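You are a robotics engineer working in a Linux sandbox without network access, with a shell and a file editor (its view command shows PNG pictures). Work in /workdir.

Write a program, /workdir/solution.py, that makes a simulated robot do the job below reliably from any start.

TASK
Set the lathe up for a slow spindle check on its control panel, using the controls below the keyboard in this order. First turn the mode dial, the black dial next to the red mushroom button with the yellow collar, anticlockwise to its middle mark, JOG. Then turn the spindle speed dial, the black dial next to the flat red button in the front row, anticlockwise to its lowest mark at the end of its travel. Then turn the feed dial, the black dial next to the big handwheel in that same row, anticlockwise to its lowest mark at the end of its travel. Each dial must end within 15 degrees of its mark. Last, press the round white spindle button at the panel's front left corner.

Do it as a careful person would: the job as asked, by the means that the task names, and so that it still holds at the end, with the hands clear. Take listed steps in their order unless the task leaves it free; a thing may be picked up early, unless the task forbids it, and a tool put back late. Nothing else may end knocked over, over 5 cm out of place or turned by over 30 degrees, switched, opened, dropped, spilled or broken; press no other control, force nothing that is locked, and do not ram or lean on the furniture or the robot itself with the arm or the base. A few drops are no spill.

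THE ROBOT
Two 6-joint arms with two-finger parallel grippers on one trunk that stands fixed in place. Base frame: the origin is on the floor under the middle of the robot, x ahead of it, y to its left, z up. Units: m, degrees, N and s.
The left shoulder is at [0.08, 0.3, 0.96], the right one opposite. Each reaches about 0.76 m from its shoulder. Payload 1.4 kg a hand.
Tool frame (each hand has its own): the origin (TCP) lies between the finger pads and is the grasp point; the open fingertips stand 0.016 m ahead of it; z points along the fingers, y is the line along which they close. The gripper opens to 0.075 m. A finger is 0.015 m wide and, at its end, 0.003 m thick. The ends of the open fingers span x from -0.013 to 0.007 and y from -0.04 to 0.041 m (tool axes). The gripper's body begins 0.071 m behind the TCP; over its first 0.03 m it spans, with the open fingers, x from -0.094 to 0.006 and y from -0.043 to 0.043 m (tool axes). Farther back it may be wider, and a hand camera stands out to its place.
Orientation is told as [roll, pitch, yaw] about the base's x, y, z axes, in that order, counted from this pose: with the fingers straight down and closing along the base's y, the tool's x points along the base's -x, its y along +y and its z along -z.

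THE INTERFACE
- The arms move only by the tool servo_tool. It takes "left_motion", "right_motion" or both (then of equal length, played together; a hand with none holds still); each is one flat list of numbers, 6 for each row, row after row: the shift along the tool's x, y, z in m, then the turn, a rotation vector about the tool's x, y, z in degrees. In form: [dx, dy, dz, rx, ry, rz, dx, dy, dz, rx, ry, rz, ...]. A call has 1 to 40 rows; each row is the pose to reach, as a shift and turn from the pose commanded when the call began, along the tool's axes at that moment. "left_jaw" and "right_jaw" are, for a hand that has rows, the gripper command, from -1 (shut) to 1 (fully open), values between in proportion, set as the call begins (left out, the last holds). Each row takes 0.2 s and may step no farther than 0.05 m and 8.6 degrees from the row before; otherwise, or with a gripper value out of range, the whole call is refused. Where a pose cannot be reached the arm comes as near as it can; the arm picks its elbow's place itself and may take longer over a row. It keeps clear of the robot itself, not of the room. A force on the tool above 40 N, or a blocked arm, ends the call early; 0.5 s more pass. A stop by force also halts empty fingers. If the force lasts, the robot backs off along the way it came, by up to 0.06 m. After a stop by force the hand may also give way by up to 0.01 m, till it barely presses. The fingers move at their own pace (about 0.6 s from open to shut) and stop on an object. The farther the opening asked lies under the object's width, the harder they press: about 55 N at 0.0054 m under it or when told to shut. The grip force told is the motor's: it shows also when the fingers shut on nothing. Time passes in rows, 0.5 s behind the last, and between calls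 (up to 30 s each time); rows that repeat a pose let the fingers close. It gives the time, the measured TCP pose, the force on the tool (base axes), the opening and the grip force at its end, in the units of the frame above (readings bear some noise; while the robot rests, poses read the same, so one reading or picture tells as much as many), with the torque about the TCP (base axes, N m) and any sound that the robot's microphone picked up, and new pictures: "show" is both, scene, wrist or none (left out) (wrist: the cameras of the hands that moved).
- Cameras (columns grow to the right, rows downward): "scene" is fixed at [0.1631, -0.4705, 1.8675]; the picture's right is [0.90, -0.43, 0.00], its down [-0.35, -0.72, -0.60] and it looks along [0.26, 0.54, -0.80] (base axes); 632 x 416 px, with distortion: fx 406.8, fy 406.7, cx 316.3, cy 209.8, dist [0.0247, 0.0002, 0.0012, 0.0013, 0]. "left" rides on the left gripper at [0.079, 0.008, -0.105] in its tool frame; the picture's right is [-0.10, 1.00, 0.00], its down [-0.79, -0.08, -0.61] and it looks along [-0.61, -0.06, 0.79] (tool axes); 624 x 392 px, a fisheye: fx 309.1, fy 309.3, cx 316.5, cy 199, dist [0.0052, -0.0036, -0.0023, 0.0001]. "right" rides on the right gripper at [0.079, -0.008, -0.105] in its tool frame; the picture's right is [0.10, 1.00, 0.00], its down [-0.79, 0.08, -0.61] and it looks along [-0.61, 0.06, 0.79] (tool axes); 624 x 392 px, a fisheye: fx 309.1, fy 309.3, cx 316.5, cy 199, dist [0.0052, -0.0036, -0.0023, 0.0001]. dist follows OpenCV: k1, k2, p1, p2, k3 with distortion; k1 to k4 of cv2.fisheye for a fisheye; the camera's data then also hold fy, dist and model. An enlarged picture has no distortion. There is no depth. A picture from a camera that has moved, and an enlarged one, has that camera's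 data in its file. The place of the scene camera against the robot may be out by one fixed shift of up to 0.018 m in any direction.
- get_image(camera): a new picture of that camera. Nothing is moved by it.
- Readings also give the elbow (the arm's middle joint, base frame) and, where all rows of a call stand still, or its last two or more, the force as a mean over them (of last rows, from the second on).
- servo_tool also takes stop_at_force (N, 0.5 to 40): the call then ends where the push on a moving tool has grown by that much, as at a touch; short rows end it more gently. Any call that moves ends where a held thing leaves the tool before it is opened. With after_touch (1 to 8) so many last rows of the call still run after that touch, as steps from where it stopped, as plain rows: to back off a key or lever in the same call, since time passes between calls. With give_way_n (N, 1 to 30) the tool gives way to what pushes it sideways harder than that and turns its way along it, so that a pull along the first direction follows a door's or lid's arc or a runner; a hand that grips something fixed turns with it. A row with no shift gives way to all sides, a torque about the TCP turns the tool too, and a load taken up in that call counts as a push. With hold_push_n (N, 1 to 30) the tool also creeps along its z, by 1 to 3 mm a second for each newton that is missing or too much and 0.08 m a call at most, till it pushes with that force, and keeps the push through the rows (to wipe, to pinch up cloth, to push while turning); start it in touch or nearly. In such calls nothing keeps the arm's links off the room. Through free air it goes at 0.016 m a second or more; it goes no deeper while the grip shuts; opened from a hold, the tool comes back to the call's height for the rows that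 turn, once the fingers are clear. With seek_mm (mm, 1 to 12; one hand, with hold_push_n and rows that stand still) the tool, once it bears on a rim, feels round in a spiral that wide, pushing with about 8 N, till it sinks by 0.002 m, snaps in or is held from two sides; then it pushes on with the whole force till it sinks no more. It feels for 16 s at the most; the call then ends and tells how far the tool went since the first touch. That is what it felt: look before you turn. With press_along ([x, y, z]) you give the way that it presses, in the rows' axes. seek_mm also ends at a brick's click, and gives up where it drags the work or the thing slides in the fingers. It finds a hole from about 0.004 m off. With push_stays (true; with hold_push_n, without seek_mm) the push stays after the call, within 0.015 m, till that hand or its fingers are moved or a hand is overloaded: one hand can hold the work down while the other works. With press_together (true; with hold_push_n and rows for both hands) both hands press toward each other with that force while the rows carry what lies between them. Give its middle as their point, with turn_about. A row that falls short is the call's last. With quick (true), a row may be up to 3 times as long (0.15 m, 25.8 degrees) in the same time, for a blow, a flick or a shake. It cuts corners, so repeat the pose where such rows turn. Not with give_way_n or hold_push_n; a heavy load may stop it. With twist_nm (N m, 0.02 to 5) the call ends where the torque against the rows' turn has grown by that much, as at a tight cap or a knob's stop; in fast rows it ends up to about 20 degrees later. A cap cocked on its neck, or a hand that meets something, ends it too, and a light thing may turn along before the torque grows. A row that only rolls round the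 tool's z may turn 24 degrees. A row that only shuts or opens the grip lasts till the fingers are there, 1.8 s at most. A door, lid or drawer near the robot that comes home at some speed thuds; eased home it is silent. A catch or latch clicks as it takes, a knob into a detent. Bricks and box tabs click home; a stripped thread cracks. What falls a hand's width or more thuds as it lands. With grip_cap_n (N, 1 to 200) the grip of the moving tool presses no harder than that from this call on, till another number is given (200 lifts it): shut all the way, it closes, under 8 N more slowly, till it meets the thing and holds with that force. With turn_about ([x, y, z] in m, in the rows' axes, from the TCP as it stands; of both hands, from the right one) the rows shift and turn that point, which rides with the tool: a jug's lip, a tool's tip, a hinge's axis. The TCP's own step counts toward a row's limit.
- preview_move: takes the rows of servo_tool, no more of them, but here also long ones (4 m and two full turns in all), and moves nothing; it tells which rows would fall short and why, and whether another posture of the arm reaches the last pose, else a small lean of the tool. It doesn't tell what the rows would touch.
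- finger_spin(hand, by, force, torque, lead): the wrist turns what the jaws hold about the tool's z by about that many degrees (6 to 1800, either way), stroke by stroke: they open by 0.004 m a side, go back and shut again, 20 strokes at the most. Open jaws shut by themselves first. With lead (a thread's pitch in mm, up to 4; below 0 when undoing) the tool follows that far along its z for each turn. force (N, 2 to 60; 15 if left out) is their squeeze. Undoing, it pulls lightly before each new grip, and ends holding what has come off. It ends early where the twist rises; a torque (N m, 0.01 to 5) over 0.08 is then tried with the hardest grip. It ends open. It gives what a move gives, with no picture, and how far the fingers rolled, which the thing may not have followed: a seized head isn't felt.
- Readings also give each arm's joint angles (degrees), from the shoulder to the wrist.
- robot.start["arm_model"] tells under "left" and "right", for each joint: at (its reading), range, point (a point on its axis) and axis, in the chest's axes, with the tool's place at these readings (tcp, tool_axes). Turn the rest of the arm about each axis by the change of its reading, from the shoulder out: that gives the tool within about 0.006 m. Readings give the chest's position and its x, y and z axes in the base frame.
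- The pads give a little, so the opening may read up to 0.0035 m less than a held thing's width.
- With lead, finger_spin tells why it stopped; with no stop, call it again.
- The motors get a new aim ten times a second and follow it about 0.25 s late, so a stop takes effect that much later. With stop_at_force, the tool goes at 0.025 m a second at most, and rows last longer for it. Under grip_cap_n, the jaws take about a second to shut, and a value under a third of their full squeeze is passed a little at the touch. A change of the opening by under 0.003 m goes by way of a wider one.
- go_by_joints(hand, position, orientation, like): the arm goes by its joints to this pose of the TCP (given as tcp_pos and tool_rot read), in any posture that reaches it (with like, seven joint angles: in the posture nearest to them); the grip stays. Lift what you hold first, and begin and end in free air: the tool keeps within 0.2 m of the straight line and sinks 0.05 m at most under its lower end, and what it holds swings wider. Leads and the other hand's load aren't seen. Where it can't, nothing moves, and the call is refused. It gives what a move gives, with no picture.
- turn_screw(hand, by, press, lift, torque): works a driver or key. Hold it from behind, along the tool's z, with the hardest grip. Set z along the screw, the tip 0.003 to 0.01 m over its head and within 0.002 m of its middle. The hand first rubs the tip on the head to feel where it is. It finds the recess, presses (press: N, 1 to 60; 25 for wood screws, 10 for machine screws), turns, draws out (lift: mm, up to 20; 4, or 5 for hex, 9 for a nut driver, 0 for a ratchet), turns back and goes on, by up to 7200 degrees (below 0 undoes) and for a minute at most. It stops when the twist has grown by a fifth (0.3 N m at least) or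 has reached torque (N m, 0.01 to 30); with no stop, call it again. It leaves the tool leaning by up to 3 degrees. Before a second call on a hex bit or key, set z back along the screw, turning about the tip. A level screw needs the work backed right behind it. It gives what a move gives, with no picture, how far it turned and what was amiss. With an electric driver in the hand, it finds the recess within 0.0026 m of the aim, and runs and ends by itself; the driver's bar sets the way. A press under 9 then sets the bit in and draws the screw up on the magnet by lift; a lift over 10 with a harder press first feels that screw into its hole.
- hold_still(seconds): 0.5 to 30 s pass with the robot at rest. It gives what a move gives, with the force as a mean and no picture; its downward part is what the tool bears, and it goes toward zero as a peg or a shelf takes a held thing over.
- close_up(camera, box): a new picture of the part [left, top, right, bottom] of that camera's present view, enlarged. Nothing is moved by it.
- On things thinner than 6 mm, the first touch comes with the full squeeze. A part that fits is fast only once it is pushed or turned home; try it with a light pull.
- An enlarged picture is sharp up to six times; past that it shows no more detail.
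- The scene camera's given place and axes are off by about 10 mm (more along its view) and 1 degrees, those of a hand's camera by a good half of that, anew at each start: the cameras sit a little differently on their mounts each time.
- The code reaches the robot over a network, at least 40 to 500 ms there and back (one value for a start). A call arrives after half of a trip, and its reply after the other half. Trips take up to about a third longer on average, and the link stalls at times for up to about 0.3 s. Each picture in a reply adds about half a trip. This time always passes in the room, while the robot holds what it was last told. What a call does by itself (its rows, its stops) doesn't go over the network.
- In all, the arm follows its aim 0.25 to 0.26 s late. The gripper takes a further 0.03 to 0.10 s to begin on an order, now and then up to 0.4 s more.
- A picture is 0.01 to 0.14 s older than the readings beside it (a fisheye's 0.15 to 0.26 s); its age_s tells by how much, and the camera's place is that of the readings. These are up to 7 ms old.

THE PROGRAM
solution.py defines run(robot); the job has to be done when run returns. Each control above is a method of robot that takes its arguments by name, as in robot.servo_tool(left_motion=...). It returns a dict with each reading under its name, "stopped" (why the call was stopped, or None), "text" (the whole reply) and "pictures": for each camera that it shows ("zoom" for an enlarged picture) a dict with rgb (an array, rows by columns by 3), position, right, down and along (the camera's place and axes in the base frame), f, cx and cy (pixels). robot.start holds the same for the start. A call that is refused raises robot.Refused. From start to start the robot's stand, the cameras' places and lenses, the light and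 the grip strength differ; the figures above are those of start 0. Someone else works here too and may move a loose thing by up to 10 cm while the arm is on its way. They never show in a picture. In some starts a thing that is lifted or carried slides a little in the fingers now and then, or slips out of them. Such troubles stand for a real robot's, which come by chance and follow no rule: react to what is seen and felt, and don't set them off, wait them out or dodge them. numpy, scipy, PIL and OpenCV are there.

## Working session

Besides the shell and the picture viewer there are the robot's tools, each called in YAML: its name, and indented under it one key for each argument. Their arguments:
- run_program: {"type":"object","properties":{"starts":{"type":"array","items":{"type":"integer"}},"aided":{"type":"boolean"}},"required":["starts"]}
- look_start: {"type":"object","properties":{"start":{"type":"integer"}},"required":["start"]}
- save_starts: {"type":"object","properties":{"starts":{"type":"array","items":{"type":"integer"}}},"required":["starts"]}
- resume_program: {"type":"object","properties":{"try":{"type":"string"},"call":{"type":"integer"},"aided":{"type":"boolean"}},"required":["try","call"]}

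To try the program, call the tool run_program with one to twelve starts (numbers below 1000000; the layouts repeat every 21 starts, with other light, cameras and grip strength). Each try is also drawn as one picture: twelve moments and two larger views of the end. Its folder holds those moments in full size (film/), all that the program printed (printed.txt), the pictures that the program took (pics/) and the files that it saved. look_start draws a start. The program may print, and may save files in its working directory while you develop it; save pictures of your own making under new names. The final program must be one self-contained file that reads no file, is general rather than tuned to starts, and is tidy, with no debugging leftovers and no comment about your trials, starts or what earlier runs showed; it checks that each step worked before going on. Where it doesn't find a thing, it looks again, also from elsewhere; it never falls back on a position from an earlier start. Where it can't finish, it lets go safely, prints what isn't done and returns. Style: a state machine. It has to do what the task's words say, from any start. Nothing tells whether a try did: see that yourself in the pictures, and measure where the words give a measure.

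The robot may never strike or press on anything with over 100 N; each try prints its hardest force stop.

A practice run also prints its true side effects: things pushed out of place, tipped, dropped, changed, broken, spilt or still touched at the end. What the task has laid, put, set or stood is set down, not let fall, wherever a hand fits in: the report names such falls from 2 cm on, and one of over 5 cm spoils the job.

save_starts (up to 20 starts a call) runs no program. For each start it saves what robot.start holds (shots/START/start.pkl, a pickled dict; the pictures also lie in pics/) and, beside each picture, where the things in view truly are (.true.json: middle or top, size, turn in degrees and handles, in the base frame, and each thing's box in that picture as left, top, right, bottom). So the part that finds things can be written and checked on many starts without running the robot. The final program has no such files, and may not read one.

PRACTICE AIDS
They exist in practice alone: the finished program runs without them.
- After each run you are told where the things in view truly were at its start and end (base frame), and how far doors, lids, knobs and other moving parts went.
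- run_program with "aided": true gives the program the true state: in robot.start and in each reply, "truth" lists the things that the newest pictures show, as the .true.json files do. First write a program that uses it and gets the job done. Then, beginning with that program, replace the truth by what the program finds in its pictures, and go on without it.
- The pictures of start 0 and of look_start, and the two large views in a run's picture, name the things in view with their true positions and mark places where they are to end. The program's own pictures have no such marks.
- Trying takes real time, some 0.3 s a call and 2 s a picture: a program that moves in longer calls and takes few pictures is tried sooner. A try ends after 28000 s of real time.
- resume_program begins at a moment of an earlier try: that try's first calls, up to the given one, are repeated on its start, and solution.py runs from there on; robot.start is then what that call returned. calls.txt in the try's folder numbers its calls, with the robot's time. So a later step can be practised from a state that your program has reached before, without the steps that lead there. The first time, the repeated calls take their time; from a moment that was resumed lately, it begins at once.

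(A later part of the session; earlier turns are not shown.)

View /workdir/runs/019_start43/film.png

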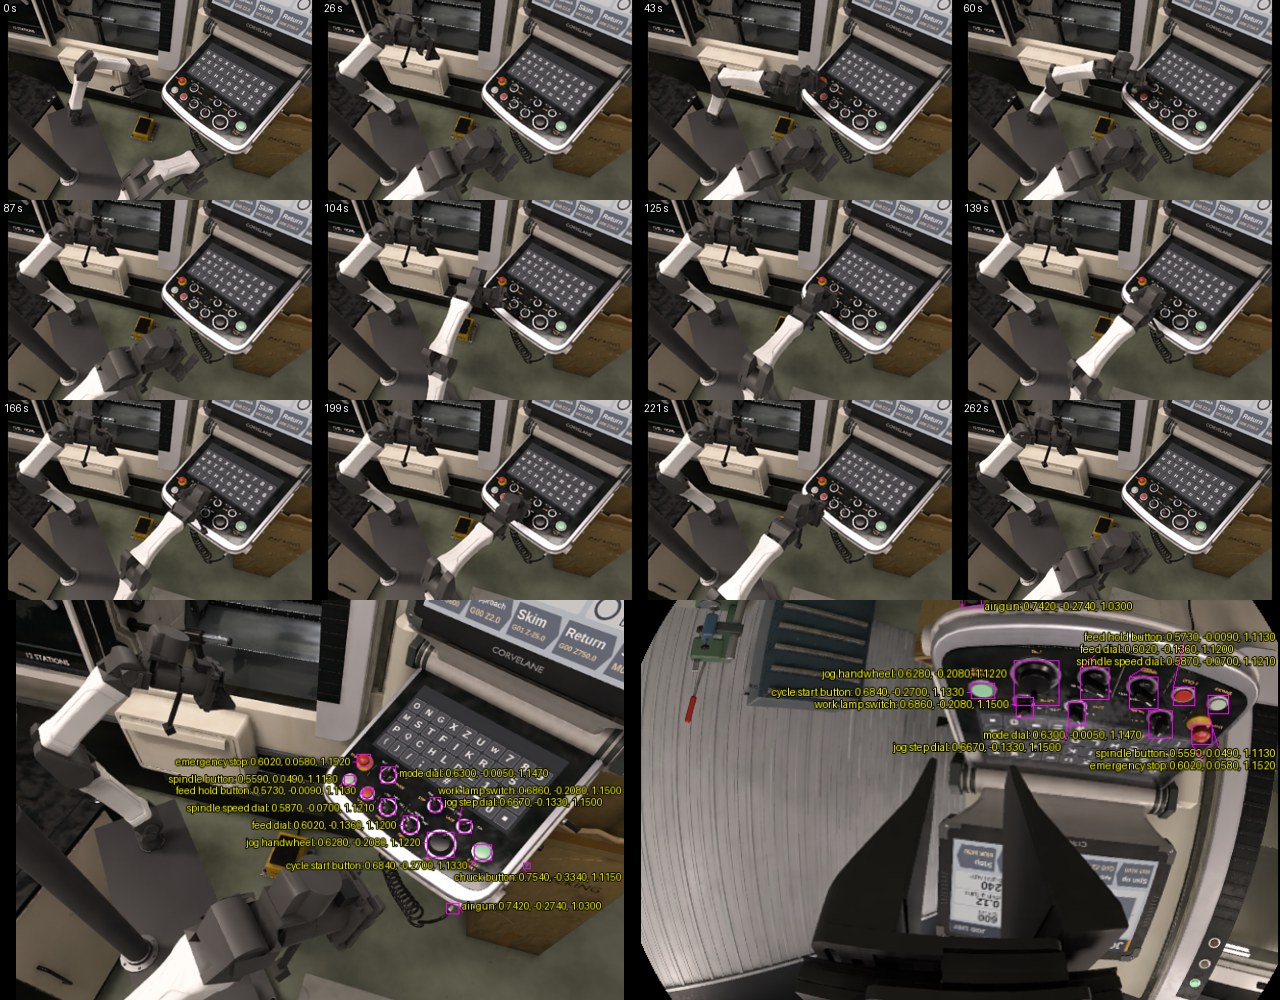

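```bash
cd /workdir; for d in runs/019_start*; do cmp -s $d/solution.py solution.py && echo "$d same" || echo "$d DIFFERENT"; done; echo; for d in runs/019_start*; do echo "== $d"; cat $d/printed.txt | tail -8; done; echo; grep -nE "open\(|truth|np\.load|imread|imwrite|pickle|TODO|debug|start [0-9]|trial|earlier run" solution.py; python3 -m py_compile solution.py && echo compiles
```

```text
runs/019_start42 same
runs/019_start43 same
runs/019_start44 same
runs/019_start45 same
runs/019_start46 same
runs/019_start47 same
runs/019_start48 same
runs/019_start49 same
runs/019_start50 same
runs/019_start51 same
runs/019_start52 same
runs/019_start53 same

== runs/019_start42
The mode dial is at its mark, within 1 degrees.
The speed dial is at its mark, within 0 degrees.
The feed dial is at its mark, within 1 degrees.
The spindle button is pressed.
The lathe is set up for the spindle check.
== runs/019_start43
The mode dial is at its mark, within 0 degrees.
The speed dial is at its mark, within 0 degrees.
The feed dial is at its mark, within 0 degrees.
The spindle button is pressed.
The lathe is set up for the spindle check.
== runs/019_start44
The mode dial is at its mark, within 1 degrees.
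The speed dial is at its mark, within 0 degrees.
The feed dial is at its mark, within 0 degrees.
The spindle button is pressed.
The lathe is set up for the spindle check.
== runs/019_start45
The mode dial is at its mark, within 0 degrees.
The speed dial is at its mark, within 1 degrees.
The feed dial is at its mark, within 0 degrees.
The spindle button is pressed.
The lathe is set up for the spindle check.
== runs/019_start46
The mode dial is at its mark, within 0 degrees.
The speed dial is at its mark, within 0 degrees.
The feed dial is at its mark, within 1 degrees.
The spindle button is pressed.
The lathe is set up for the spindle check.
== runs/019_start47
The mode dial is at its mark, within 1 degrees.
The speed dial is at its mark, within 1 degrees.
The feed dial is at its mark, within 1 degrees.
The spindle button is pressed.
The lathe is set up for the spindle check.
== runs/019_start48
The mode dial is at its mark, within 1 degrees.
The speed dial is at its mark, within 1 degrees.
The feed dial is at its mark, within 1 degrees.
The spindle button is pressed.
The lathe is set up for the spindle check.
== runs/019_start49
The mode dial is at its mark, within 0 degrees.
The speed dial is at its mark, within 1 degrees.
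The feed dial is at its mark, within 0 degrees.
The spindle button is pressed.
The lathe is set up for the spindle check.
== runs/019_start50
The mode dial is at its mark, within 1 degrees.
The speed dial is at its mark, within 0 degrees.
The feed dial is at its mark, within 1 degrees.
The spindle button is pressed.
The lathe is set up for the spindle check.
== runs/019_start51
The mode dial is at its mark, within 1 degrees.
The speed dial is at its mark, within 0 degrees.
The feed dial is at its mark, within 0 degrees.
The spindle button is pressed.
The lathe is set up for the spindle check.
== runs/019_start52
The mode dial is at its mark, within 0 degrees.
The speed dial is at its mark, within 1 degrees.
The feed dial is at its mark, within 0 degrees.
The spindle button is pressed.
The lathe is set up for the spindle check.
== runs/019_start53
The mode dial is at its mark, within 1 degrees.
The speed dial is at its mark, within 1 degrees.
The feed dial is at its mark, within 1 degrees.
The spindle button is pressed.
The lathe is set up for the spindle check.

compiles
```

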